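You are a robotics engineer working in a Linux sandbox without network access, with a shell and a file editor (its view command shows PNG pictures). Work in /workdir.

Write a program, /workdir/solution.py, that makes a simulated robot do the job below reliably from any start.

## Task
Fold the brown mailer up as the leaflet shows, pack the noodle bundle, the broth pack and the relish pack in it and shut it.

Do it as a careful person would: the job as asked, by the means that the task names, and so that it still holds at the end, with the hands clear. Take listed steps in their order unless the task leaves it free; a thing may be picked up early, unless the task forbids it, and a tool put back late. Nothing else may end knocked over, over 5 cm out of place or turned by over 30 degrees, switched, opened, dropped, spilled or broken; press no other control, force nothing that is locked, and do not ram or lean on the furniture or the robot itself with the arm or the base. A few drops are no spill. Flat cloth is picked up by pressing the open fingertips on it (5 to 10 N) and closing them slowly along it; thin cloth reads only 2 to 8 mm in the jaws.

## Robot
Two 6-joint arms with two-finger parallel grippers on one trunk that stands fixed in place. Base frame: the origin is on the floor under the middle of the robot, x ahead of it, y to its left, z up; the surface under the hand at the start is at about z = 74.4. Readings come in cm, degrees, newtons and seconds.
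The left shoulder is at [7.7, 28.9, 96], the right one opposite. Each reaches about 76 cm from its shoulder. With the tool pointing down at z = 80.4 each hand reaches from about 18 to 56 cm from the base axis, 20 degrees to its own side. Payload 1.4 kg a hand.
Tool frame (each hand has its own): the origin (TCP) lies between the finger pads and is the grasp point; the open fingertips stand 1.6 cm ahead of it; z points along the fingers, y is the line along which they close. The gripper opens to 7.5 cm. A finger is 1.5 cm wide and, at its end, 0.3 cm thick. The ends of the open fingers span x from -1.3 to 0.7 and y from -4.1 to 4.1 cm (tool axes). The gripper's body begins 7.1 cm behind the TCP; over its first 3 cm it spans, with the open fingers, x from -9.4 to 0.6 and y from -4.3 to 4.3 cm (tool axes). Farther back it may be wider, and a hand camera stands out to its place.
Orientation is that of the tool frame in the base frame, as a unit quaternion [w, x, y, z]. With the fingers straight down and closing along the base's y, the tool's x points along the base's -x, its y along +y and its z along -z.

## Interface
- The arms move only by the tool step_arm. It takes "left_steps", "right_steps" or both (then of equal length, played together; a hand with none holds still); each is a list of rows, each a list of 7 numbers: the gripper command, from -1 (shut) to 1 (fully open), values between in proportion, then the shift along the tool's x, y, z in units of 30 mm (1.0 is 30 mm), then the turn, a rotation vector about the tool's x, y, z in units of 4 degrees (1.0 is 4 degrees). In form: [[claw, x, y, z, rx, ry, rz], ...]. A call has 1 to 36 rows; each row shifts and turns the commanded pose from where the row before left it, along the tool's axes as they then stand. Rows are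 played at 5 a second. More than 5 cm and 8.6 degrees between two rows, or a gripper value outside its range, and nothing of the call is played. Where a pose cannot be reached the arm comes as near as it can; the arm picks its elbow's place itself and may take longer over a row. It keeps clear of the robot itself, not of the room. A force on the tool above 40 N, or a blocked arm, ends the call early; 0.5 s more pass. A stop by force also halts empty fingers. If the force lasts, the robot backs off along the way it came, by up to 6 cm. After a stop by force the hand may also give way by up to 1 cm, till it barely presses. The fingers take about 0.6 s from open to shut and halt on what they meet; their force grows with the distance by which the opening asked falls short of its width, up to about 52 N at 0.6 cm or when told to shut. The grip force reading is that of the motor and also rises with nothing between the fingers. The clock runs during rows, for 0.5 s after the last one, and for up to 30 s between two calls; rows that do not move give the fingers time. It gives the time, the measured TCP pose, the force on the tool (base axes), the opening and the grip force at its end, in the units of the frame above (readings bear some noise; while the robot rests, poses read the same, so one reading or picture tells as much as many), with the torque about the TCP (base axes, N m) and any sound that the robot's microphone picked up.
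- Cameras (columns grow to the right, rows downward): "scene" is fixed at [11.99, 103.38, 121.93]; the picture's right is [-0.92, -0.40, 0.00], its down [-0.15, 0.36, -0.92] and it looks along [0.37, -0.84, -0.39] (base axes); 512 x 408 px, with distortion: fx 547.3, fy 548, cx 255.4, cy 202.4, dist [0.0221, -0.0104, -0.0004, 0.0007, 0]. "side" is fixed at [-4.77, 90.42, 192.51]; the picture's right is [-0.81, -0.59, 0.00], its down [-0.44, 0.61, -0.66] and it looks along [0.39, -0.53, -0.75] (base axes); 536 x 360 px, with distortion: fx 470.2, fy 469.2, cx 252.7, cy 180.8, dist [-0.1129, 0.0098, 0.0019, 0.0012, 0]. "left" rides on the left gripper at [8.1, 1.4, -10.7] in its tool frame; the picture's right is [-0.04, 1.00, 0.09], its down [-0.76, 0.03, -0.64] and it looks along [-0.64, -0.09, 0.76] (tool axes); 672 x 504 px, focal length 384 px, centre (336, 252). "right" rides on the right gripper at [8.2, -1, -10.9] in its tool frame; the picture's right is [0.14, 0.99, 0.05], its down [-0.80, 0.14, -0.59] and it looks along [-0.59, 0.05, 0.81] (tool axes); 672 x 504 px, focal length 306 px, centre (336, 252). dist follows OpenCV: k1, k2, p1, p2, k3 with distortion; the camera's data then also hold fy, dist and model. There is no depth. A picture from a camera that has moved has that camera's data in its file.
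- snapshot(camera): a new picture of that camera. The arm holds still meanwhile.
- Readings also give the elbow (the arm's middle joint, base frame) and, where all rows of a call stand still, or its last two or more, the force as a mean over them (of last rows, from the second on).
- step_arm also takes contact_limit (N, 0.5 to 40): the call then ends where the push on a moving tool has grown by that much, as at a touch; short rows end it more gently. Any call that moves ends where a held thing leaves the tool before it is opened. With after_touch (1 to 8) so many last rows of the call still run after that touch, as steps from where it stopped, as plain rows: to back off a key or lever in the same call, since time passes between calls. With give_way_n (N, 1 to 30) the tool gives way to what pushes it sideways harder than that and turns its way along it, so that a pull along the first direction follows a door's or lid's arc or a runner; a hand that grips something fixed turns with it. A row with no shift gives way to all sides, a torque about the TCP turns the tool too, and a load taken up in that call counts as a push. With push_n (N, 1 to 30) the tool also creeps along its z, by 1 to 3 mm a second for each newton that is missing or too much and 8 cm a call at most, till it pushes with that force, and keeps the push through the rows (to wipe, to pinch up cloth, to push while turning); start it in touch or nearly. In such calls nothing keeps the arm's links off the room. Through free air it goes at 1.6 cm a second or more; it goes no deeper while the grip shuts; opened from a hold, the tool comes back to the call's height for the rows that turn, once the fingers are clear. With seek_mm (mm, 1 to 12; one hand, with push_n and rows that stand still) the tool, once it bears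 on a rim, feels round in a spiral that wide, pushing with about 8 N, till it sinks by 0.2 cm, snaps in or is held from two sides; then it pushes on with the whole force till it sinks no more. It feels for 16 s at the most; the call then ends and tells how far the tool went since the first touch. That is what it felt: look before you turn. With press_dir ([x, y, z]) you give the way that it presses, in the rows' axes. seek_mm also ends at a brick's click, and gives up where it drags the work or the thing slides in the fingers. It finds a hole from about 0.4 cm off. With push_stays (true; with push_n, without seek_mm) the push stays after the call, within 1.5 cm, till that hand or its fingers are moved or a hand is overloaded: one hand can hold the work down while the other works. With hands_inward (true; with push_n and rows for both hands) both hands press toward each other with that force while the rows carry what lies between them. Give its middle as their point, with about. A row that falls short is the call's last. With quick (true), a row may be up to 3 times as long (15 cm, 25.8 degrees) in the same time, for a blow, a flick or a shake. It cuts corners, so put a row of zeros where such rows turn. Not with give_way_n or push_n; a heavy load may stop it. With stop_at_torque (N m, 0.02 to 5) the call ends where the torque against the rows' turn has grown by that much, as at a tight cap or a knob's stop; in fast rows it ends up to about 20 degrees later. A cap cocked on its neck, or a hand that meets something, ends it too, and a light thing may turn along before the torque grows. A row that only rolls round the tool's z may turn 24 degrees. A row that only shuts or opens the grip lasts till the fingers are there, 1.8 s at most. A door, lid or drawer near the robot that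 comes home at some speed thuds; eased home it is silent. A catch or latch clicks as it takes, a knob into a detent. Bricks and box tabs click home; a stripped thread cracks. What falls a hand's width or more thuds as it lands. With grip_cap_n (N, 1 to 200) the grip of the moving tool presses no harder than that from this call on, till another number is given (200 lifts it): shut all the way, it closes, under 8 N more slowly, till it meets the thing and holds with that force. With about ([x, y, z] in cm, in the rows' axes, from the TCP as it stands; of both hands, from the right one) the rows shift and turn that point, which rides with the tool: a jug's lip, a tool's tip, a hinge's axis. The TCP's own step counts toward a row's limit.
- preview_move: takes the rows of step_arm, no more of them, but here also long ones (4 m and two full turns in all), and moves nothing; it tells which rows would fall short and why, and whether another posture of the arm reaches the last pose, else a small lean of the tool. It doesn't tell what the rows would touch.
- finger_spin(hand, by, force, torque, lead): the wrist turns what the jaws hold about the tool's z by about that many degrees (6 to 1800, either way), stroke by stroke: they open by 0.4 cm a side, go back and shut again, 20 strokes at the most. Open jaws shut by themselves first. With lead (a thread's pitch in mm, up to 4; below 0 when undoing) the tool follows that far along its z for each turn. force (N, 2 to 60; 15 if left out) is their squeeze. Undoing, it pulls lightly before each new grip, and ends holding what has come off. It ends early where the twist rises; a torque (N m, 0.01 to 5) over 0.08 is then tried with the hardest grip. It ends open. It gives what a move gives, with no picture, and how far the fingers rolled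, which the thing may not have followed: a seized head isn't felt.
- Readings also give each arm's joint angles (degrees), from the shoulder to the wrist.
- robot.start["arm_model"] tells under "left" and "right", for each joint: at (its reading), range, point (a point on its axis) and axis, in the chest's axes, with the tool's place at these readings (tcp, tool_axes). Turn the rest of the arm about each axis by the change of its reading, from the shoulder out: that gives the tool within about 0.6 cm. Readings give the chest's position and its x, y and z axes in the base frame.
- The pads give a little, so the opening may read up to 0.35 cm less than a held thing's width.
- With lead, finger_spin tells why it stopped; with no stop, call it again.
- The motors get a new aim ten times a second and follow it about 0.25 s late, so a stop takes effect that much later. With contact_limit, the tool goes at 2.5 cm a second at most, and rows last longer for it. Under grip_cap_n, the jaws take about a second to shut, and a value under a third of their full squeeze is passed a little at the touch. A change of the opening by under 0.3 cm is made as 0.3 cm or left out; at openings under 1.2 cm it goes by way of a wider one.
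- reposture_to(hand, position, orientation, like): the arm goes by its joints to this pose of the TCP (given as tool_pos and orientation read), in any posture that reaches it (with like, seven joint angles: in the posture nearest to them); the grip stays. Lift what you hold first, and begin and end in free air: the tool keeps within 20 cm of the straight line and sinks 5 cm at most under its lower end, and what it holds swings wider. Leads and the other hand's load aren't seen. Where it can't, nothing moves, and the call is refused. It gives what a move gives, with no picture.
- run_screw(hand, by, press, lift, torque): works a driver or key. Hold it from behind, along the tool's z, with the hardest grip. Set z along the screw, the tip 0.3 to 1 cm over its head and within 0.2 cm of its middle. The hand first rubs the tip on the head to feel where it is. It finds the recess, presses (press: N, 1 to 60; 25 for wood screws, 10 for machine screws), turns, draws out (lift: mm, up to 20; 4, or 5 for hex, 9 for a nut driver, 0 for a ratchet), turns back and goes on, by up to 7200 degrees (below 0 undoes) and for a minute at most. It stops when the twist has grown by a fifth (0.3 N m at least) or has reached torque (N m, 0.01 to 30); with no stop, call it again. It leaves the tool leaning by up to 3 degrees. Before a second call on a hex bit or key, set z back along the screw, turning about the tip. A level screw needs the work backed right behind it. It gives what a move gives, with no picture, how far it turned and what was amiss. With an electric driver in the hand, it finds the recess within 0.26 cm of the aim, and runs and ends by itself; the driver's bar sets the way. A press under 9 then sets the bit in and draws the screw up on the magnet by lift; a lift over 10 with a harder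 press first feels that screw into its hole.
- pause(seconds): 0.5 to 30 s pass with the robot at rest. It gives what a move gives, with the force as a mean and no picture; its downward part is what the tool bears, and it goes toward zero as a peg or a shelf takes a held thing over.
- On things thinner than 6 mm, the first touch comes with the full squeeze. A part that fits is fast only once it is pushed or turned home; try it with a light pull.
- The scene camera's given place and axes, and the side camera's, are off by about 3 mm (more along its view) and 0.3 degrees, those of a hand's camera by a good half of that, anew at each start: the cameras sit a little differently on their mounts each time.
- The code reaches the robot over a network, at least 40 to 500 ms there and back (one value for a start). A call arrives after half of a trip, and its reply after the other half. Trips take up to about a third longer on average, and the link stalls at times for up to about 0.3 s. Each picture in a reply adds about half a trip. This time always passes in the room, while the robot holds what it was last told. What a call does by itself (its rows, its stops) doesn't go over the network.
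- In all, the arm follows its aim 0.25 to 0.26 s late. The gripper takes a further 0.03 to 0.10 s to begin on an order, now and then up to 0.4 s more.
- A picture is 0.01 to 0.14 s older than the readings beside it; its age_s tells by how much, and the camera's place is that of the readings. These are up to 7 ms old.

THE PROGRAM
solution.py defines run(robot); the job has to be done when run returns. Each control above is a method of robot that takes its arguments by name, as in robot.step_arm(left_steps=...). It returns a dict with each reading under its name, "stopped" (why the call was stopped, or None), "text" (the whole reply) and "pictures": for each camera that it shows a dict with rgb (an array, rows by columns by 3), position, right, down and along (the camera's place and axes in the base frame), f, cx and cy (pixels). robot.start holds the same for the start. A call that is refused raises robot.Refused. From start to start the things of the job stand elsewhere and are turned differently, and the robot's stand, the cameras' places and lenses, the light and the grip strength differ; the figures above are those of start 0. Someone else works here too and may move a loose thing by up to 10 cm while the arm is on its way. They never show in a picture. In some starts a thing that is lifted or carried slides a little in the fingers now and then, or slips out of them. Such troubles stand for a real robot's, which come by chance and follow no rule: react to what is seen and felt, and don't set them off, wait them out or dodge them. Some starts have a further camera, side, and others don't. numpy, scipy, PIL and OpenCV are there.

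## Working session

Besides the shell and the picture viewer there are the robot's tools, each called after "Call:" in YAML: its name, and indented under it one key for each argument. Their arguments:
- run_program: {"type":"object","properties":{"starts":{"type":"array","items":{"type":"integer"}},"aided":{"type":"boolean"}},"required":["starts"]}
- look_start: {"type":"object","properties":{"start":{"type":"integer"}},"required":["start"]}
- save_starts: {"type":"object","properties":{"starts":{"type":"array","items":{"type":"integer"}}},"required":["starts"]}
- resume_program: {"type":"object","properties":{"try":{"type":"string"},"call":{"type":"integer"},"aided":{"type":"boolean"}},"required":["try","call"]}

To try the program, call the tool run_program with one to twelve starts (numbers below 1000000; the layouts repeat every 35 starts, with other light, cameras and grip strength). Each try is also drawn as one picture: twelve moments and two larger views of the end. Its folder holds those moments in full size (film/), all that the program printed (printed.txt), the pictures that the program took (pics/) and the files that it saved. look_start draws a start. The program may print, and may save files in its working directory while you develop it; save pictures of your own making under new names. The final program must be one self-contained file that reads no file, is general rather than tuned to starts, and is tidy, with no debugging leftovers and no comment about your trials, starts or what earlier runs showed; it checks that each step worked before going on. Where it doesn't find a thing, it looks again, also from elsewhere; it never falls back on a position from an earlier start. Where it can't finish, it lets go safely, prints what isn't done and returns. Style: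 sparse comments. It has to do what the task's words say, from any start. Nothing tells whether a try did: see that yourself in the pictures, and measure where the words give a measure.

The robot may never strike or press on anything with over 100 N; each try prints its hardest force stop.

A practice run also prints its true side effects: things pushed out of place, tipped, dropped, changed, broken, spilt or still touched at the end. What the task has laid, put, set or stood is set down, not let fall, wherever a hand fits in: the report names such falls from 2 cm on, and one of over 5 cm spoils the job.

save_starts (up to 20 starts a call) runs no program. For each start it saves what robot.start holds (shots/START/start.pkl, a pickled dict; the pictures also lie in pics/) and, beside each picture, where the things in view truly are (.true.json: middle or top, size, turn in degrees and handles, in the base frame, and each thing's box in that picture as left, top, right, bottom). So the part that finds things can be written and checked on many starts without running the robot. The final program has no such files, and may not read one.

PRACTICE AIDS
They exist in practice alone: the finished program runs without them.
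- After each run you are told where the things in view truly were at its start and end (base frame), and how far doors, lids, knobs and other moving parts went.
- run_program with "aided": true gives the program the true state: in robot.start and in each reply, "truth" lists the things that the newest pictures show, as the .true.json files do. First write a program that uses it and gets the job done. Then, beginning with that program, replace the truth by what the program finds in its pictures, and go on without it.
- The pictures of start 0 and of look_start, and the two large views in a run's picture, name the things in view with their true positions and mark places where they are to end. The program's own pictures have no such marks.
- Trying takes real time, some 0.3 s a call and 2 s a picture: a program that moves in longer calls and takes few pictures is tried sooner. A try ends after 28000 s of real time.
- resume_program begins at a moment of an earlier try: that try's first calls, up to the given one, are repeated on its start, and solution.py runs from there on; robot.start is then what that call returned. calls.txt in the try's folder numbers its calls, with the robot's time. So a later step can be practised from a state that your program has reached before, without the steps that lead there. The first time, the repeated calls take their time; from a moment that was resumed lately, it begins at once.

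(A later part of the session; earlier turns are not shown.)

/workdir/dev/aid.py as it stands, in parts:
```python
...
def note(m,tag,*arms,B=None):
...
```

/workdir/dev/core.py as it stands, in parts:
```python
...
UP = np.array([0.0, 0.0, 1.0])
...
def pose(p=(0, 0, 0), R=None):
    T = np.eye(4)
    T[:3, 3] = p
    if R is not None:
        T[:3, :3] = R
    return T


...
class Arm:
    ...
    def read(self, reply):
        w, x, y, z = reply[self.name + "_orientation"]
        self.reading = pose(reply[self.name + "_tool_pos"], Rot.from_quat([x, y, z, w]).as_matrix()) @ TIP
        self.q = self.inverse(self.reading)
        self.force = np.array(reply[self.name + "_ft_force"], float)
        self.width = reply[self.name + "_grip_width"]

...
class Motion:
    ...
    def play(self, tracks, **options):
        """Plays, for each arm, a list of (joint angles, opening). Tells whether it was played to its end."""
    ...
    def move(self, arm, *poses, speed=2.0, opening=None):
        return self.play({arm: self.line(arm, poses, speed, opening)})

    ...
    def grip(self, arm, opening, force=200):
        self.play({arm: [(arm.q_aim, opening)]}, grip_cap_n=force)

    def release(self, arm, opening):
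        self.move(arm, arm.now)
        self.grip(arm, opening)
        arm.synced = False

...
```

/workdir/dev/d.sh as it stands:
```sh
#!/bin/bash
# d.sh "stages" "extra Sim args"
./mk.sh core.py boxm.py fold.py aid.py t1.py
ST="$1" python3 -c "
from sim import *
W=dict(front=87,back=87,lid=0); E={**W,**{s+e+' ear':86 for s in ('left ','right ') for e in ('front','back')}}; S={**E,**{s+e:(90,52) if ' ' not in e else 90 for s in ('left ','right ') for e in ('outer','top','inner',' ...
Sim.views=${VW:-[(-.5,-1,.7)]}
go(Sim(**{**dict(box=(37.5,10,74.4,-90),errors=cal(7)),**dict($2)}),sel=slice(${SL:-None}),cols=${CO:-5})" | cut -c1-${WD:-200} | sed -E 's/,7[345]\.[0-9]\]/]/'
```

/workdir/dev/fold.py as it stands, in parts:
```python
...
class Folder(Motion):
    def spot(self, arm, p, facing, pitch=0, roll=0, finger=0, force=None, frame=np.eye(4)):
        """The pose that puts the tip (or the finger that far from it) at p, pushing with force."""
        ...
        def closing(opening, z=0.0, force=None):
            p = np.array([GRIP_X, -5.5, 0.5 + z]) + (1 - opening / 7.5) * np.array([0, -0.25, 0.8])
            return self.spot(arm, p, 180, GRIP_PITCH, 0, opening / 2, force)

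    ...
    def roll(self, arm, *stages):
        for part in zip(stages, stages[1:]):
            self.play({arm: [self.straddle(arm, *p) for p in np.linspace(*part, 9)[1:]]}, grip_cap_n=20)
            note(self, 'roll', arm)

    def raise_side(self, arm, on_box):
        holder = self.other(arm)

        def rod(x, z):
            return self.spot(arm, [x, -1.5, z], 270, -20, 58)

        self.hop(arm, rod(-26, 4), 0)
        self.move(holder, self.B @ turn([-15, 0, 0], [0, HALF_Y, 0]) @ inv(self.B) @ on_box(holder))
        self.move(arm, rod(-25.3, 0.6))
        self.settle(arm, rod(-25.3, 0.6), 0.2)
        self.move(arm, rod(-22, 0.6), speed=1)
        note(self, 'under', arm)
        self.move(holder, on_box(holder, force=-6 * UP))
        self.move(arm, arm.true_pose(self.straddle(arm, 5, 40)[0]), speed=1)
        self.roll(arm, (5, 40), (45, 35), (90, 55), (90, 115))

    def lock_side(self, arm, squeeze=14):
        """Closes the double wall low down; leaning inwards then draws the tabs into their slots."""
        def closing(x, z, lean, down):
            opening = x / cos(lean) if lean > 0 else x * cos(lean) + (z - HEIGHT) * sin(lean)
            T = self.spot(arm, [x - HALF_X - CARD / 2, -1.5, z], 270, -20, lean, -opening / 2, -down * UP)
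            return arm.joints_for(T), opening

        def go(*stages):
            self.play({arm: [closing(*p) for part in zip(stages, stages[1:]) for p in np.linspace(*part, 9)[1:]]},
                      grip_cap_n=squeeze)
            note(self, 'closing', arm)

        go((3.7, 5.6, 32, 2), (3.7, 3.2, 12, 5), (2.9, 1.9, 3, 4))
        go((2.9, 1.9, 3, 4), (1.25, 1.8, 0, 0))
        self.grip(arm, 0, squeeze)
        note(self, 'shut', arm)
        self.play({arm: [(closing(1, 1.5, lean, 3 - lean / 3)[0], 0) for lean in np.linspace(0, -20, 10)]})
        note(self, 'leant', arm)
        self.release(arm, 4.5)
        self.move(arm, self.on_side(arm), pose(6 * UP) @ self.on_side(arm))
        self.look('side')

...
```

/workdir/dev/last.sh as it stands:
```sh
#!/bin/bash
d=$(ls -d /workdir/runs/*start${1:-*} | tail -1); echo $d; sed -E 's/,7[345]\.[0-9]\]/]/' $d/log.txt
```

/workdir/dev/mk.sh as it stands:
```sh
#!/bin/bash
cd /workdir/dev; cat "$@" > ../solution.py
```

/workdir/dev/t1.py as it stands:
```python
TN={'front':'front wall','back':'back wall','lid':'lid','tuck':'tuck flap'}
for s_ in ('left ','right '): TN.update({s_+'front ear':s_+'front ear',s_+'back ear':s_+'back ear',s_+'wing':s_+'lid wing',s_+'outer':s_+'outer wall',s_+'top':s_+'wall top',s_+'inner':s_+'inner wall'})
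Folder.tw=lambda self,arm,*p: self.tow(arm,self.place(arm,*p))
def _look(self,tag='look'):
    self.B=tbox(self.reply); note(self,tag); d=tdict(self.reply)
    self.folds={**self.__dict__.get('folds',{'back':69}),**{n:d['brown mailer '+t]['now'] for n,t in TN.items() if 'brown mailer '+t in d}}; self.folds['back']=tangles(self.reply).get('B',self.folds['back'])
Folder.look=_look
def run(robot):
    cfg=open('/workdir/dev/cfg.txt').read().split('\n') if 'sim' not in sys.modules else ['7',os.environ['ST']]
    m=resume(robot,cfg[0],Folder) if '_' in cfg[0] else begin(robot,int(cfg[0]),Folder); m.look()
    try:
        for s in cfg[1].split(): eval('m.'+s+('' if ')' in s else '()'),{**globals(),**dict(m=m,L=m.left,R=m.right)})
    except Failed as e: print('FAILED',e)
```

```bash
cd /workdir/dev && python3 - <<'E'
s=open('fold.py').read()
s=s.replace("(45, 35), (90, 55), (90, 115))","(45, 35), (90, 55))")
s=s.replace('''        go((3.7, 5.6, 32, 2), (3.7, 3.2, 12, 5), (2.9, 1.9, 3, 4))
        go((2.9, 1.9, 3, 4), (1.25, 1.8, 0, 0))
        self.grip(arm, 0, squeeze)
        note(self, 'shut', arm)
        self.play({arm: [(closing(1, 1.5, lean, 3 - lean / 3)[0], 0) for lean in np.linspace(0, -20, 10)]})
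        note(self, 'leant', arm)
        self.release(arm, 4.5)
''','''        self.roll(arm, (90, 55), (90, 115))
        go((3.7, 5.6, 32, 2), (3.7, 3.4, 12, 3), (2.9, 1.9, 3, 2))
        go((2.9, 1.9, 3, 2), (1.25, 1.9, 0, 0))
        self.grip(arm, 0, squeeze)
        note(self, 'shut', arm)
        self.play({arm: [(closing(1, 1.5, lean, 3 - lean / 4)[0], 0) for lean in np.linspace(0, -14, 8)]}, grip_cap_n=10)
        note(self, 'leant', arm)
        self.release(arm, 4.5)
        note(self, 'open', arm)
''').replace("squeeze=14","squeeze=25")
open('fold.py','w').write(s)
E
VW="[(-.3,-1,1.2)]" CO=5 SL="-10,None" ./d.sh "tf(L) side_walls(R)" "box=(40.7,4,74.4,-90),folds={**E,'back':70}" | tail -n +4 | sed 's/ L:.*//; s/ R:.*//' | head -12;  printf '035_start7\nprop_back(L) lock_side(R) second_side(L) leave_front(R) park(L,R) look' > cfg.txt; ./mk.sh core.py boxm.py fold.py aid.py t1.py
```

```text
roll t22 box[40.9,4.4]-89/0 RFe90 RBe94 Ro90 Rt27 Ri16 |r [ 9.4 -1.6 6.4] F[1 0 3]
look t25 box[40.9,4.7]-89/0 Ri14
ear held t32 box[40.7,6.3]-94/0 F87 B73 LBe96 RBe89 Ro87 Rt18 Ri8 |l [-9.5 3.2 4.6] F[-9 2 -2] w0.11/0
propped t35 box[40.4,5.9]-94/0 B91 RBe90 Ro89 Rt20 Ri9 Rw-2 |l [-9.6 1.9 3.2] F[-5 1 2] w0.22/0
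roll t37 box[41.1,7.1]-91/0 B89 RFe89 LBe97 Ro84 Rt11 Ri3 lid-2 Rw-4 |r [13.1 0.6 4.9] F[8 0 6]
closing t41 box[41.0,8.2]-90/0 LBe99 RBe89 Ro78 Rt17 Ri8 lid3 Rw-46 |r [14.8 3.2 4.2] F[8 3 7]
closing t43 box[40.6,7.8]-93/0 B88 Ro83 Rt20 Ri9 lid-2 Rw-42 |r [14.4 1.1 2.8] F[5 1 3]
shut t45 box[40.5,7.6]-94/0 B87 Ro85 lid-3 Rw-36 |r [14.1 1. 2.7] F[3 1 1]
leant t47 box[40.3,7.5]-95/0 B85 RFe90 LBe100 RBe91 Ro90 Rt40 Ri12 lid-2 Rw-34 |r [14.8 0.4 1.7] F[4 1 8]
open t49 box[40.3,7.5]-95/0 B84 RFe89 RBe89 Ro84 Rt26 Ri6 Rw-38 |r [16.6 0.5 2.6] F[ 4 -1 3]
side t51 box[39.8,6.9]-97/0 B85 Ro83 Rt24 Ri5 Rw-33
look t59 box[40.7,12.6]-97/0 B67 RFe87 LBe87 RBe87 Ro56 Rt21 lid-0
```

Call:
resume_program:
  try: "035_start7"
  call: 164
  aided: true

```text
start 7: the program ran to its end; ended at 419 s after 49 calls; force stops 0; side effects: none; picture: runs/038_start7/film.png
truly, at the start (base frame, cm): brown mailer middle [38.1, 10.5, 75.0], turned -102.0 degrees; noodle bundle middle [30.3, -18.6, 75.7], turned -50.0 degrees; brown mailer inside top [38.5, 10.4, 75.1], turned -102.0 degrees; broth pack middle [52.0, 48.5, 75.6], turned 17.0 degrees; relish pack middle [38.9, -39.1, 75.6], turned -151.0 degrees; brown mailer right inner wall middle [33.7, -9.5, 75.0], turned to 0.0 degrees (shut 90.0, open 0.0); brown mailer right wall top middle [34.5, -6.1, 75.0], turned to 0.0 degrees (shut 90.0, open 0.0); brown mailer right outer wall middle [35.2, -2.7, 75.0], turned to -0.0 degrees (shut 90.0, open 0.0); brown mailer right front ear middle [26.7, 0.0, 75.0], turned to -0.0 degrees (shut 90.0, open 0.0); brown mailer right back ear middle [44.1, -3.8, 75.0], turned to 0.0 degrees (shut 90.0, open 0.0); brown mailer front wall middle [29.3, 12.4, 75.0],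 turned to 0.0 degrees (shut 90.0, open 0.0); brown mailer left front ear middle [32.1, 24.7, 75.0], turned to -0.0 degrees (shut 90.0, open 0.0); brown mailer left outer wall middle [41.0, 23.6, 75.0], turned to -0.0 degrees (shut 90.0, open 0.0); brown mailer right lid wing middle [53.2, -4.7, 75.0], turned to 0.0 degrees (shut 90.0, open 0.0); brown mailer left wall top middle [41.7, 27.0, 75.0], turned to 0.0 degrees (shut 90.0, open 0.0); brown mailer back wall middle [47.0, 8.5, 75.0], turned to -0.0 degrees (shut 90.0, open 0.0)
truly, at the end (base frame, cm): brown mailer middle [40.9, 2.6, 75.0], turned -84.0 degrees; noodle bundle middle [28.2, -20.1, 75.7], turned -70.0 degrees; brown mailer inside top [41.3, 2.6, 75.1], turned -84.0 degrees; broth pack middle [52.0, 48.5, 75.6], turned 17.0 degrees; relish pack middle [38.9, -39.1, 75.6], turned -151.0 degrees; brown mailer left wall top middle [39.5, 16.9, 80.2], turned to 32.0 degrees (shut 90.0, open 0.0); brown mailer left inner wall middle [39.7, 14.3, 82.1], turned to 66.9 degrees (shut 90.0, open 0.0); brown mailer left outer wall middle [39.7, 14.8, 77.4], turned to 50.5 degrees (shut 90.0, open 0.0); brown mailer right inner wall middle [42.3, -11.0, 82.4], turned to 35.4 degrees (shut 90.0, open 0.0); brown mailer right wall top middle [42.5, -12.5, 79.4], turned to 45.0 degrees (shut 90.0, open 0.0); brown mailer left front ear middle [36.5, 12.3, 78.1], turned to 85.9 degrees (shut 90.0, open 0.0); brown mailer left lid wing middle [48.0, 14.9, 86.9], turned to 0.5 degrees (shut 90.0, open 0.0); brown mailer left back ear middle [43.8, 13.2, 78.5], turned to 84.0 degrees (shut 90.0, open 0.0); brown mailer right outer wall middle [42.2, -10.1, 77.0], turned to 40.3 degrees (shut 90.0, open 0.0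); brown mailer right front ear middle [38.6, -7.8, 78.1], turned to 88.7 degrees (shut 90.0, open 0.0); brown mailer right lid wing middle [50.4, -8.1, 86.9], turned to 0.7 degrees (shut 90.0, open 0.0)
truly, parts that move: brown mailer right inner wall turns from 90 (shut) to 0 (open) degrees: 0 at the start, 0 to 88.2 on the way, 35.4 at the end; brown mailer right wall top turns from 90 (shut) to 0 (open) degrees: 0 at the start, 0 to 99.1 on the way, 45 at the end; brown mailer right outer wall turns from 90 (shut) to 0 (open) degrees: -0 at the start, -0 to 90.5 on the way, 40.3 at the end; brown mailer right front ear turns from 90 (shut) to 0 (open) degrees: -0 at the start, -28.3 to 160.8 on the way, 88.7 at the end; brown mailer right back ear turns from 90 (shut) to 0 (open) degrees: 0 at the start, 0 to 156 on the way, 88.7 at the end; brown mailer front wall turns from 90 (shut) to 0 (open) degrees: 0 at the start, 0 to 147.1 on the way, 88.1 at the end; brown mailer left front ear turns from 90 (shut) to 0 (open) degrees: -0 at the start, -28.3 to 151.9 on the way, 85.9 at the end; brown mailer left outer wall turns from 90 (shut) to 0 (open) degrees: -0 at the start, -0 to 90.4 on the way, 50.5 at the end
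```

```bash
cd /workdir/dev && ./last.sh
```

```text
/workdir/runs/038_start7
resumed 0.08000000000000451
look t322 box[40.7,4.0]-91/0 F90 LFe86 RFe93 LBe84 RBe96 Ro90 Rt44 Ri12 B71
look t326 box[40.7,4.3]-91/0 Ri10
ear held t334 box[40.7,4.4]-91/0 LBe91 Rt43 Ri9 |l [-9.9 3.5 4.8] F[0 0 2] w0.20/55
propped t337 box[40.8,4.6]-92/0 RFe92 RBe91 Rt42 B89 |l [-9.7 2. 3.7] F[0 0 8] w0.20/55
roll t340 box[40.8,4.6]-92/0 Rt99 Ri12 |r [ 9. -1.4 4.3] F[ 1 -1 3]
closing t344 box[40.8,4.6]-92/0 F88 RFe91 RBe90 Ri58 |r [ 9.2 -1.4 2. ] F[1 0 1]
closing t346 box[40.8,4.6]-92/0 RFe90 Ro89 Rt94 Ri68 |r [ 9.4 -1.4 2.1] F[1 0 1] w2.32/23
shut t348 box[40.8,4.6]-92/0 |r [ 9.4 -1.4 2.1] F[1 1 0] w2.32/23
leant t350 box[40.9,4.6]-91/0 RFe94 RBe93 Ro90 Rt80 Ri86 |r [ 9.7 -1.5 1.8] F[ 3 -3 8] w2.66/11
open t353 box[40.9,4.6]-91/0 RFe89 RBe89 Ro88 Ri77 |r [ 9.6 -1.4 1.9] F[-1 1 0]
side t354 box[41.0,4.6]-91/0 Ro58 Rt60 Ri48
look t364 box[41.0,4.6]-91/0 LFe85 B81
held t371 box[41.3,4.7]-91/0 F89 B78 Ro41 Rt57 Ri46
under t382 box[41.4,5.0,76.4]-91/14 B76 |l [-22.2 -1.5 0.4] F[-2 1 1]
roll t388 box[41.5,4.7]-91/0 LFe87 LBe84 Lo54 Lt7 Li6 |l [-17. -1.8 6.4] F[-2 1 0]
roll t390 box[41.5,4.7]-91/0 LFe90 LBe93 Lo90 Lt38 Li12 |l [-9.5 -1.4 5.8] F[-3 1 1]
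roll t393 box[41.5,4.7]-91/0 LBe99 Lt62 Li36 |l [-8.4 -1.2 5.1] F[-2 -1 4]
closing t397 box[41.5,4.7]-91/0 LBe89 Lo89 Lt41 Li105 |l [-8.7 -1.1 3.2] F[-1 -2 10] w3.01/7
closing t400 box[41.5,4.7]-91/0 Li112 B77 |l [-9.1 -1. 3.2] F[-1 -3 5] w2.48/22
shut t401 box[41.5,4.7]-91/0 Lt42 Li114 |l [-9.1 -1.1 3.2] F[-1 -5 8] w2.23/23
leant t404 box[41.5,4.7]-91/0 Lt51 B80 |l [-9.6 -1.1 2.8] F[-1 -2 12] w2.39/13
open t407 box[41.5,4.7]-91/0 Lt49 Li103 |l [-9.5 -1. 3. ] F[1 0 1]
side t409 box[41.5,4.7]-91/0 LFe87 LBe84 Lo59 Lt34 Li72
look t419 box[40.9,2.6]-84/0 LFe86 Lo50 Lt32 Li67 Ro40 Rt45 Ri35 B78
```

```bash
cd /workdir/dev && grep -E " 34[0-9]\.[0-9] s" ../runs/038_start7/calls.txt; cat > x.py <<'E'
def _x(self,arm):
    def at(lean,z=1.5,down=0): return self.spot(arm,[-9.8,-1.5,z],270,-20,lean,force=-down*UP)
    self.release(arm,3.2); self.move(arm,pose(self.B[:3,0]*.6*arm.side)@at(6)); note(self,'set',arm)
    for f in (15,25,35,200):
        self.grip(arm,0,f); note(self,f'f{f}',arm)
        if arm.width<1.2: break
    if arm.width>1.2:
        for lean in (14,-8,10,0):
            self.move(arm,at(lean),speed=.6); note(self,f'lean{lean}',arm)
            if arm.width<1.2: break
    self.grip(arm,0,6); note(self,'light',arm)
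    self.move(arm,at(0,1,10)); note(self,'down',arm)
    self.release(arm,1.4); note(self,'1.4',arm)
    self.grip(arm,4); note(self,'4',arm)
Folder.x=_x
E
printf '038_start7\nx(R)' > cfg.txt; ./mk.sh core.py boxm.py fold.py aid.py t1.py x.py
```

```text
174 344.1 s step_arm
175 346.5 s step_arm
176 347.6 s step_arm
```

Call:
resume_program:
  try: "038_start7"
  call: 174
  aided: true

```text
start 7: the program ran to its end; ended at 361 s after 12 calls; force stops 0; side effects: kit box left back ear is still touched; kit box left front ear is still touched; picture: runs/039_start7/film.png
truly, at the start (base frame, cm): brown mailer middle [38.1, 10.5, 75.0], turned -102.0 degrees; noodle bundle middle [30.3, -18.6, 75.7], turned -50.0 degrees; brown mailer inside top [38.5, 10.4, 75.1], turned -102.0 degrees; broth pack middle [52.0, 48.5, 75.6], turned 17.0 degrees; relish pack middle [38.9, -39.1, 75.6], turned -151.0 degrees; brown mailer right inner wall middle [33.7, -9.5, 75.0], turned to 0.0 degrees (shut 90.0, open 0.0); brown mailer right wall top middle [34.5, -6.1, 75.0], turned to 0.0 degrees (shut 90.0, open 0.0); brown mailer right outer wall middle [35.2, -2.7, 75.0], turned to -0.0 degrees (shut 90.0, open 0.0); brown mailer right front ear middle [26.7, 0.0, 75.0], turned to -0.0 degrees (shut 90.0, open 0.0); brown mailer right back ear middle [44.1, -3.8, 75.0], turned to 0.0 degrees (shut 90.0, open 0.0); brown mailer front wall middle [29.3, 12.4, 75.0], turned to 0.0 degrees (shut 90.0, open 0.0); brown mailer left front ear middle [32.1, 24.7, 75.0], turned to -0.0 degrees (shut 90.0, open 0.0); brown mailer left outer wall middle [41.0, 23.6, 75.0], turned to -0.0 degrees (shut 90.0, open 0.0); brown mailer right lid wing middle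 [53.2, -4.7, 75.0], turned to 0.0 degrees (shut 90.0, open 0.0); brown mailer left wall top middle [41.7, 27.0, 75.0], turned to 0.0 degrees (shut 90.0, open 0.0); brown mailer back wall middle [47.0, 8.5, 75.0], turned to -0.0 degrees (shut 90.0, open 0.0)
truly, at the end (base frame, cm): brown mailer middle [40.8, 4.6, 75.0], turned -92.0 degrees; noodle bundle middle [28.2, -20.1, 75.7], turned -70.0 degrees; broth pack middle [52.0, 48.5, 75.6], turned 17.0 degrees; relish pack middle [38.9, -39.1, 75.6], turned -151.0 degrees; brown mailer right outer wall middle [40.4, -5.7, 78.2], turned to 89.6 degrees (shut 90.0, open 0.0); brown mailer right inner wall middle [40.4, -5.0, 78.3], turned to 98.0 degrees (shut 90.0, open 0.0); brown mailer right front ear middle [37.1, -5.3, 78.1], turned to 89.5 degrees (shut 90.0, open 0.0); brown mailer left back ear middle [44.5, 14.4, 78.0], turned to 91.5 degrees (shut 90.0, open 0.0); brown mailer left front ear middle [37.8, 14.9, 78.1], turned to 86.0 degrees (shut 90.0, open 0.0); brown mailer right wall top middle [40.4, -5.4, 81.3], turned to 81.3 degrees (shut 90.0, open 0.0); brown mailer right back ear middle [43.7, -5.5, 78.0], turned to 89.5 degrees (shut 90.0, open 0.0); brown mailer left outer wall middle [41.3, 18.1, 75.0], turned to 0.2 degrees (shut 90.0, open 0.0); brown mailer left wall top middle [41.4, 21.6, 75.0], turned to 0.0 degrees (shut 90.0, open 0.0); brown mailer left lid wing middle [47.2, 15.9, 87.1], turned to 0.5 degrees (shut 90.0, open 0.0); brown mailer front wall middle [34.8, 4.8, 78.1], turned to 88.3 degrees (shut 90.0, open 0.0); brown mailer back wall middle [46.7, 4.4, 78.1], turned to 89.4 degrees (shut 90.0, open 0.0)
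truly, parts that move: brown mailer right inner wall turns from 90 (shut) to 0 (open) degrees: 0 at the start, 0 to 109.4 on the way, 98 at the end; brown mailer right wall top turns from 90 (shut) to 0 (open) degrees: 0 at the start, 0 to 99.1 on the way, 81.3 at the end; brown mailer right outer wall turns from 90 (shut) to 0 (open) degrees: -0 at the start, -0 to 90.5 on the way, 89.6 at the end; brown mailer right front ear turns from 90 (shut) to 0 (open) degrees: -0 at the start, -0 to 92.9 on the way, 89.5 at the end; brown mailer right back ear turns from 90 (shut) to 0 (open) degrees: 0 at the start, 0 to 95.8 on the way, 89.5 at the end; brown mailer front wall turns from 90 (shut) to 0 (open) degrees: 0 at the start, 0 to 90 on the way, 88.3 at the end; brown mailer left front ear turns from 90 (shut) to 0 (open) degrees: -0 at the start, -0 to 86.2 on the way, 86 at the end; brown mailer left outer wall turns from 90 (shut) to 0 (open) degrees: -0 at the start, -0 to 0.5 on the way, 0.2 at the end
```

```bash
cd /workdir/dev && ./last.sh
```

```text
/workdir/runs/039_start7
resumed 0.04000000000001336
look t344 box[40.8,4.6]-92/0 F88 B90 LFe86 RFe91 LBe91 RBe90 Ro90 Rt99 Ri58
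set t347 box[40.8,4.6]-92/0 Ri56 |r [ 9.1 -1.2 1.8] F[-1 1 2]
f15 t349 box[40.8,4.6]-92/0 RFe90 Ro89 Rt98 Ri63 |r [ 9.3 -1.4 1.8] F[ 2 -2 4] w2.54/14
f25 t350 box[40.8,4.6]-92/0 Rt97 Ri65 |r [ 9.3 -1.4 1.8] F[ 2 -2 4] w2.47/26
f35 t352 box[40.8,4.6]-92/0 Rt96 Ri66 |r [ 9.3 -1.4 1.8] F[ 3 -1 5] w2.43/31
f200 t354 box[40.9,4.6]-92/0 Ro90 Rt71 Ri109 |r [10.1 -1.4 1.7] F[-4 3 0] w0.92/56
light t355 box[40.8,4.6]-92/0 |r [10.1 -1.4 1.7] F[0 0 0] w0.97/9
  !! 357 heard: click, click
down t357 box[40.8,4.6]-92/0 Rt81 Ri99 |r [10.2 -1.6 0.7] F[0 0 8] w0.94/8
1.4 t359 box[40.8,4.6]-92/0 Ri98 |r [10.2 -1.5 0.7] F[0 0 0]
4 t361 box[40.8,4.6]-92/0 |r [10.2 -1.6 0.7] F[0 1 0]
```

```bash
cd /workdir/dev && wc -l *.py && cat core.py
```

```text
   74 aid.py
   51 base0.py
    6 body.py
   50 boxm.py
   16 coll.py
   33 coll2.py
  283 core.py
   16 crease.py
   44 e1.py
   28 e2.py
   27 e3.py
   30 e4.py
   32 e5.py
   35 e6.py
   21 e7.py
   18 err1.py
   29 err2.py
   71 flat.py
  361 fold.py
    3 lg.py
   18 reach.py
   23 rect.py
   35 rs.py
  182 sim.py
   14 st.py
   13 t1.py
   16 top.py
    8 tr.py
   12 wr.py
   15 x.py
 1564 total
import re

import cv2
import numpy as np
from scipy.optimize import least_squares
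from scipy.spatial.transform import Rotation as Rot

UP = np.array([0.0, 0.0, 1.0])


class Failed(Exception):
    pass


# ---------------------------------------------------------------- geometry

def unit(v):
    v = np.asarray(v, float)
    return v / np.linalg.norm(v)


def sin(deg):
    return np.sin(np.radians(deg))


def cos(deg):
    return np.cos(np.radians(deg))


def wrap(deg):
    return (deg + 180) % 360 - 180


def pose(p=(0, 0, 0), R=None):
    T = np.eye(4)
    T[:3, 3] = p
    if R is not None:
        T[:3, :3] = R
    return T


def turn(rotvec, about=(0, 0, 0)):
    R = cv2.Rodrigues(np.radians(np.asarray(rotvec, float)))[0]
    return pose(about - R @ about, R)


def rotvec(R):
    return Rot.from_matrix(R[:3, :3]).as_rotvec(degrees=True)


def inv(T):
    return pose(-T[:3, :3].T @ T[:3, 3], T[:3, :3].T)


def apply(T, points):
    return np.asarray(points, float) @ T[:3, :3].T + T[:3, 3]


def heading(T):
    return np.degrees(np.arctan2(T[1, 0], T[0, 0]))


def flat_pose(x, y, z, yaw):
    return pose((x, y, z)) @ turn(yaw * UP)


def tool(p, z, x):
    z = unit(z)
    x = unit(x - z * (z @ x))
    return pose(p, np.c_[x, np.cross(z, x), z])


def hand(p, facing, pitch=0, roll=0):
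    """Fingers down with the camera towards `facing`; then their tips swing that way by pitch, to its left by roll."""
    return pose(p) @ turn(facing * UP) @ turn([roll, 0, 0]) @ turn([0, -pitch, 0]) @ turn([180, 0, 0])


def blend(A, B, t):
    T = A @ turn(t * rotvec(inv(A) @ B))
    T[:3, 3] = (1 - t) * A[:3, 3] + t * B[:3, 3]
    return T


def gap(A, B):
    return np.linalg.norm(A[:3, 3] - B[:3, 3]), np.linalg.norm(rotvec(inv(A) @ B))


# ---------------------------------------------------------------- arms

TIP = pose((0, 0, 1.6))
LIMITS = np.array([[-148, 173], [-88, 118], [16, 175], [-88, 88], [2, 178], [-118, 118]], float)
UPPER_ARM, FOREARM, ELBOW_BEND, WRIST = 26.4, 25.22, 13.76, 7.4
STIFFNESS = np.array([7500, 7500, 7500, 1000, 1000, 1000], float)  # N cm per radian
WRIST_TO_TIP = np.array([4.39, 0.0, 18.23])


class Arm:
    """Kinematics of one arm. All poses are those of the point between the fingertips."""

    def __init__(self, name, side):
        self.name, self.side = name, side
        self.root = np.array([6.0, 30.0 * side, 96.0])
        self.set_errors(np.zeros(14))

    def set_errors(self, e):
        self.errors = e
        self.mount = pose(e[6:9]) @ turn([e[12], e[13], 0], self.root)
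        self.tool_shift = pose(e[9:12])

    def forward(self, q):
        a = -self.side * q[0]
        out, across = np.array([cos(a), sin(a), 0]), np.array([-sin(a), cos(a), 0])
        u, f, d, x0 = (sin(t) * out + cos(t) * UP for t in
                       (q[1], q[1] + q[2] - ELBOW_BEND, sum(q[1:4]), sum(q[1:4]) + 90))
        b, r = self.side * (q[4] - 90), -self.side * q[5]
        z, y0 = cos(b) * d + sin(b) * across, cos(b) * across - sin(b) * d
        R = np.array([cos(r) * x0 + sin(r) * y0, cos(r) * y0 - sin(r) * x0, z]).T
        return pose(self.root + 2 * out + UPPER_ARM * u + FOREARM * f + WRIST * d + R @ WRIST_TO_TIP, R)

    def inverse(self, T):
        x, z = T[:3, 0], T[:3, 2]
        w = apply(T, -WRIST_TO_TIP) - self.root
        a = np.arctan2(w[1], w[0])
        out, across = np.array([np.cos(a), np.sin(a), 0]), np.array([-np.sin(a), np.cos(a), 0])
        pitch = np.arctan2(z @ out, z[2]) % (2 * np.pi)
        u, v = w @ out - WRIST * np.sin(pitch) - 2, w[2] - WRIST * np.cos(pitch)
        c = (u * u + v * v - UPPER_ARM ** 2 - FOREARM ** 2) / (2 * UPPER_ARM * FOREARM)
        bend = np.arccos(max(c, -1)) if c < 1 else 1 - c
        q2 = np.arctan2(u, v) - np.arctan2(FOREARM * np.sin(bend), UPPER_ARM + FOREARM * np.cos(bend))
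        q3 = bend + np.radians(ELBOW_BEND)
        q5 = np.pi / 2 + self.side * np.arcsin(np.clip(z @ across, -1, 1))
        x0 = np.cos(pitch) * out - np.sin(pitch) * UP
        q6 = self.side * np.arctan2(x0 @ T[:3, 1], x0 @ x)
        return np.degrees([-self.side * a, q2, q3, pitch - q2 - q3, q5, q6])

    def true_pose(self, q):
        return self.mount @ self.forward(q + self.errors[:6]) @ self.tool_shift

    def joints_for(self, T):
        return self.inverse(inv(self.mount) @ T @ inv(self.tool_shift)) - self.errors[:6]

    def margin(self, T):
        q = self.joints_for(T)
        return min((q - LIMITS[:, 0]).min(), (LIMITS[:, 1] - q).min())

    def jacobian(self, q, at=(0, 0, 0)):
        tip = apply(self.forward(q), at)
        return np.array([apply(self.forward(q + 0.1 * e), at) - tip for e in np.eye(6)]).T / np.radians(0.1)

    def loaded(self, T, force, at=(0, 0, 0)):
        """The pose to command so that, at T, the soft joints push with this force at this point of the tool."""
        q = self.joints_for(T)
        return self.true_pose(q + np.degrees(self.jacobian(q + self.errors[:6], at).T @ force / STIFFNESS))

    def push(self, lead=None):
        """The force with which the tip pushes when the command leads the joints by this much."""
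        lead = self.q_aim - self.q if lead is None else lead
        weight = np.sqrt(STIFFNESS)
        return np.linalg.lstsq(self.jacobian(self.q).T / weight[:, None], np.radians(lead) * weight, rcond=None)[0]

    def read(self, reply):
        w, x, y, z = reply[self.name + "_orientation"]
        self.reading = pose(reply[self.name + "_tool_pos"], Rot.from_quat([x, y, z, w]).as_matrix()) @ TIP
        self.q = self.inverse(self.reading)
        self.force = np.array(reply[self.name + "_ft_force"], float)
        self.width = reply[self.name + "_grip_width"]

    @property
    def now(self):
        return self.true_pose(self.q)

    @property
    def aim(self):
        return self.true_pose(self.q_aim)


class Motion:
    def __init__(self, robot):
        self.robot = robot
        self.left, self.right = self.arms = Arm("left", 1), Arm("right", -1)
        self.heard = ""
        self.take(robot.start)
        for arm in self.arms:
            arm.q_aim, arm.opening, arm.synced = arm.q, min(arm.width, 7.5), True

    def take(self, reply):
        self.reply = reply
        for arm in self.arms:
            arm.read(reply)

    def play(self, tracks, **options):
        """Plays, for each arm, a list of (joint angles, opening). Tells whether it was played to its end."""
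        n = max(map(len, tracks.values()))
        for first in range(0, n, 36):
            steps = {}
            for arm, track in tracks.items():
                rows = steps[arm.name + "_steps"] = []
                for i in range(first, min(n, first + 36)):
                    q, arm.opening = track[min(i, len(track) - 1)]
                    D = TIP @ inv(arm.forward(arm.q_aim)) @ arm.forward(q) @ inv(TIP)
                    rows.append([float(v) for v in (arm.opening / 3.75 - 1, *D[:3, 3] / 3, *rotvec(D) / 4)])
                    arm.q_aim = q
            self.take(self.robot.step_arm(**steps, **options))
            if self.reply["stopped"] or re.search(r"\brow \d", self.reply["text"]):
                for arm in tracks:
                    arm.q_aim, arm.synced = arm.q, False
                if "left the tool" not in self.reply["text"]:
                    raise Failed(self.reply["stopped"] or "a move fell short")
                return False
        return True

    def resync(self, arm):
        """Sets the commanded pose anew; the hand has to be in free air."""
        T = arm.reading @ inv(TIP)
        x, y, z, w = Rot.from_matrix(T[:3, :3]).as_quat()
        arm.q_aim, arm.synced = arm.q, True
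        self.take(self.robot.reposture_to(hand=arm.name, position=T[:3, 3].tolist(), orientation=[w, x, y, z]))

    def line(self, arm, poses, speed=2.0, opening=None):
        opening = arm.opening if opening is None else opening
        track, A = [], arm.aim
        for B in poses:
            d, a = gap(A, B)
            n = int(max(d / speed, a / min(7, 4 * speed)) - 1e-6) + 1
            for i in range(1, n + 1):
                T = blend(A, B, i / n)
                if arm.margin(T) < 0:
                    raise Failed(f"the {arm.name} hand cannot reach {T[:3, 3].round(1)} {arm.joints_for(T).round()}")
                track.append((arm.joints_for(T), opening))
            A = B
        return track

    def sweep(self, arm, T, opening=None):
        opening = arm.opening if opening is None else opening
        if arm.margin(T) < 0:
            raise Failed(f"the {arm.name} hand cannot reach {T[:3, 3].round(1)} {arm.joints_for(T).round()}")
        if not arm.synced:
            self.resync(arm)
        q0, q1 = arm.q_aim, arm.joints_for(T)
        probes = [arm.forward(q) for q in np.linspace(q0, q1, 9)]
        n = int(8 * max(max(d / 3.5, a / 7.5) for d, a in map(gap, probes, probes[1:]))) + 1
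        return [(q, opening) for q in np.linspace(q0, q1, n + 1)[1:]]

    def move(self, arm, *poses, speed=2.0, opening=None):
        return self.play({arm: self.line(arm, poses, speed, opening)})

    def swing(self, arm, T, opening=None):
        return self.play({arm: self.sweep(arm, T, opening)})

    def wait(self, seconds):
        self.take(self.robot.pause(seconds=seconds))

    def grip(self, arm, opening, force=200):
        self.play({arm: [(arm.q_aim, opening)]}, grip_cap_n=force)

    def release(self, arm, opening):
        self.move(arm, arm.now)
        self.grip(arm, opening)
        arm.synced = False

    def follow(self, arm, path, first, last, most=10, stride=1.5, force=0.0):
        """Leads the tip along path(first..last) against a load, pushing as hard as that takes. Tells how far it got."""
        ts = np.linspace(first, last + 0.2 * (last - first), 121)
        points = np.array([path(t)[:3, 3] for t in ts])
        way = np.r_[0, np.linalg.norm(np.diff(points, axis=0), axis=1).cumsum()]
        ahead = np.gradient(points, way, axis=0)
        i, stalls = 0, 0
        while way[100] - way[i] > 0.15 and stalls < 2:
            j = min(100, np.searchsorted(way, way[i] + stride))
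            self.move(arm, arm.loaded(path(ts[j]), force * ahead[j]), speed=1)
            before, i = i, min(119, np.linalg.norm(points - arm.now[:3, 3], axis=1).argmin())
            give = ((ahead[j] @ arm.jacobian(arm.q)) ** 2 / STIFFNESS).sum()
            stalls += force >= most and i <= before + 1
            force = np.clip(force + 0.8 * (way[j] - way[i]) / give, 0, most)
        return ts[i]

    def settle(self, arm, T, tolerance=0.12, tries=3):
        """Shifts the command till the tip rests at T in spite of the joints' friction."""
        for _ in range(tries):
            miss = (T - arm.now)[:3, 3]
            if np.abs(miss).max() < tolerance:
                break
            self.move(arm, pose(0.8 * miss.clip(-1, 1)) @ arm.aim)
```

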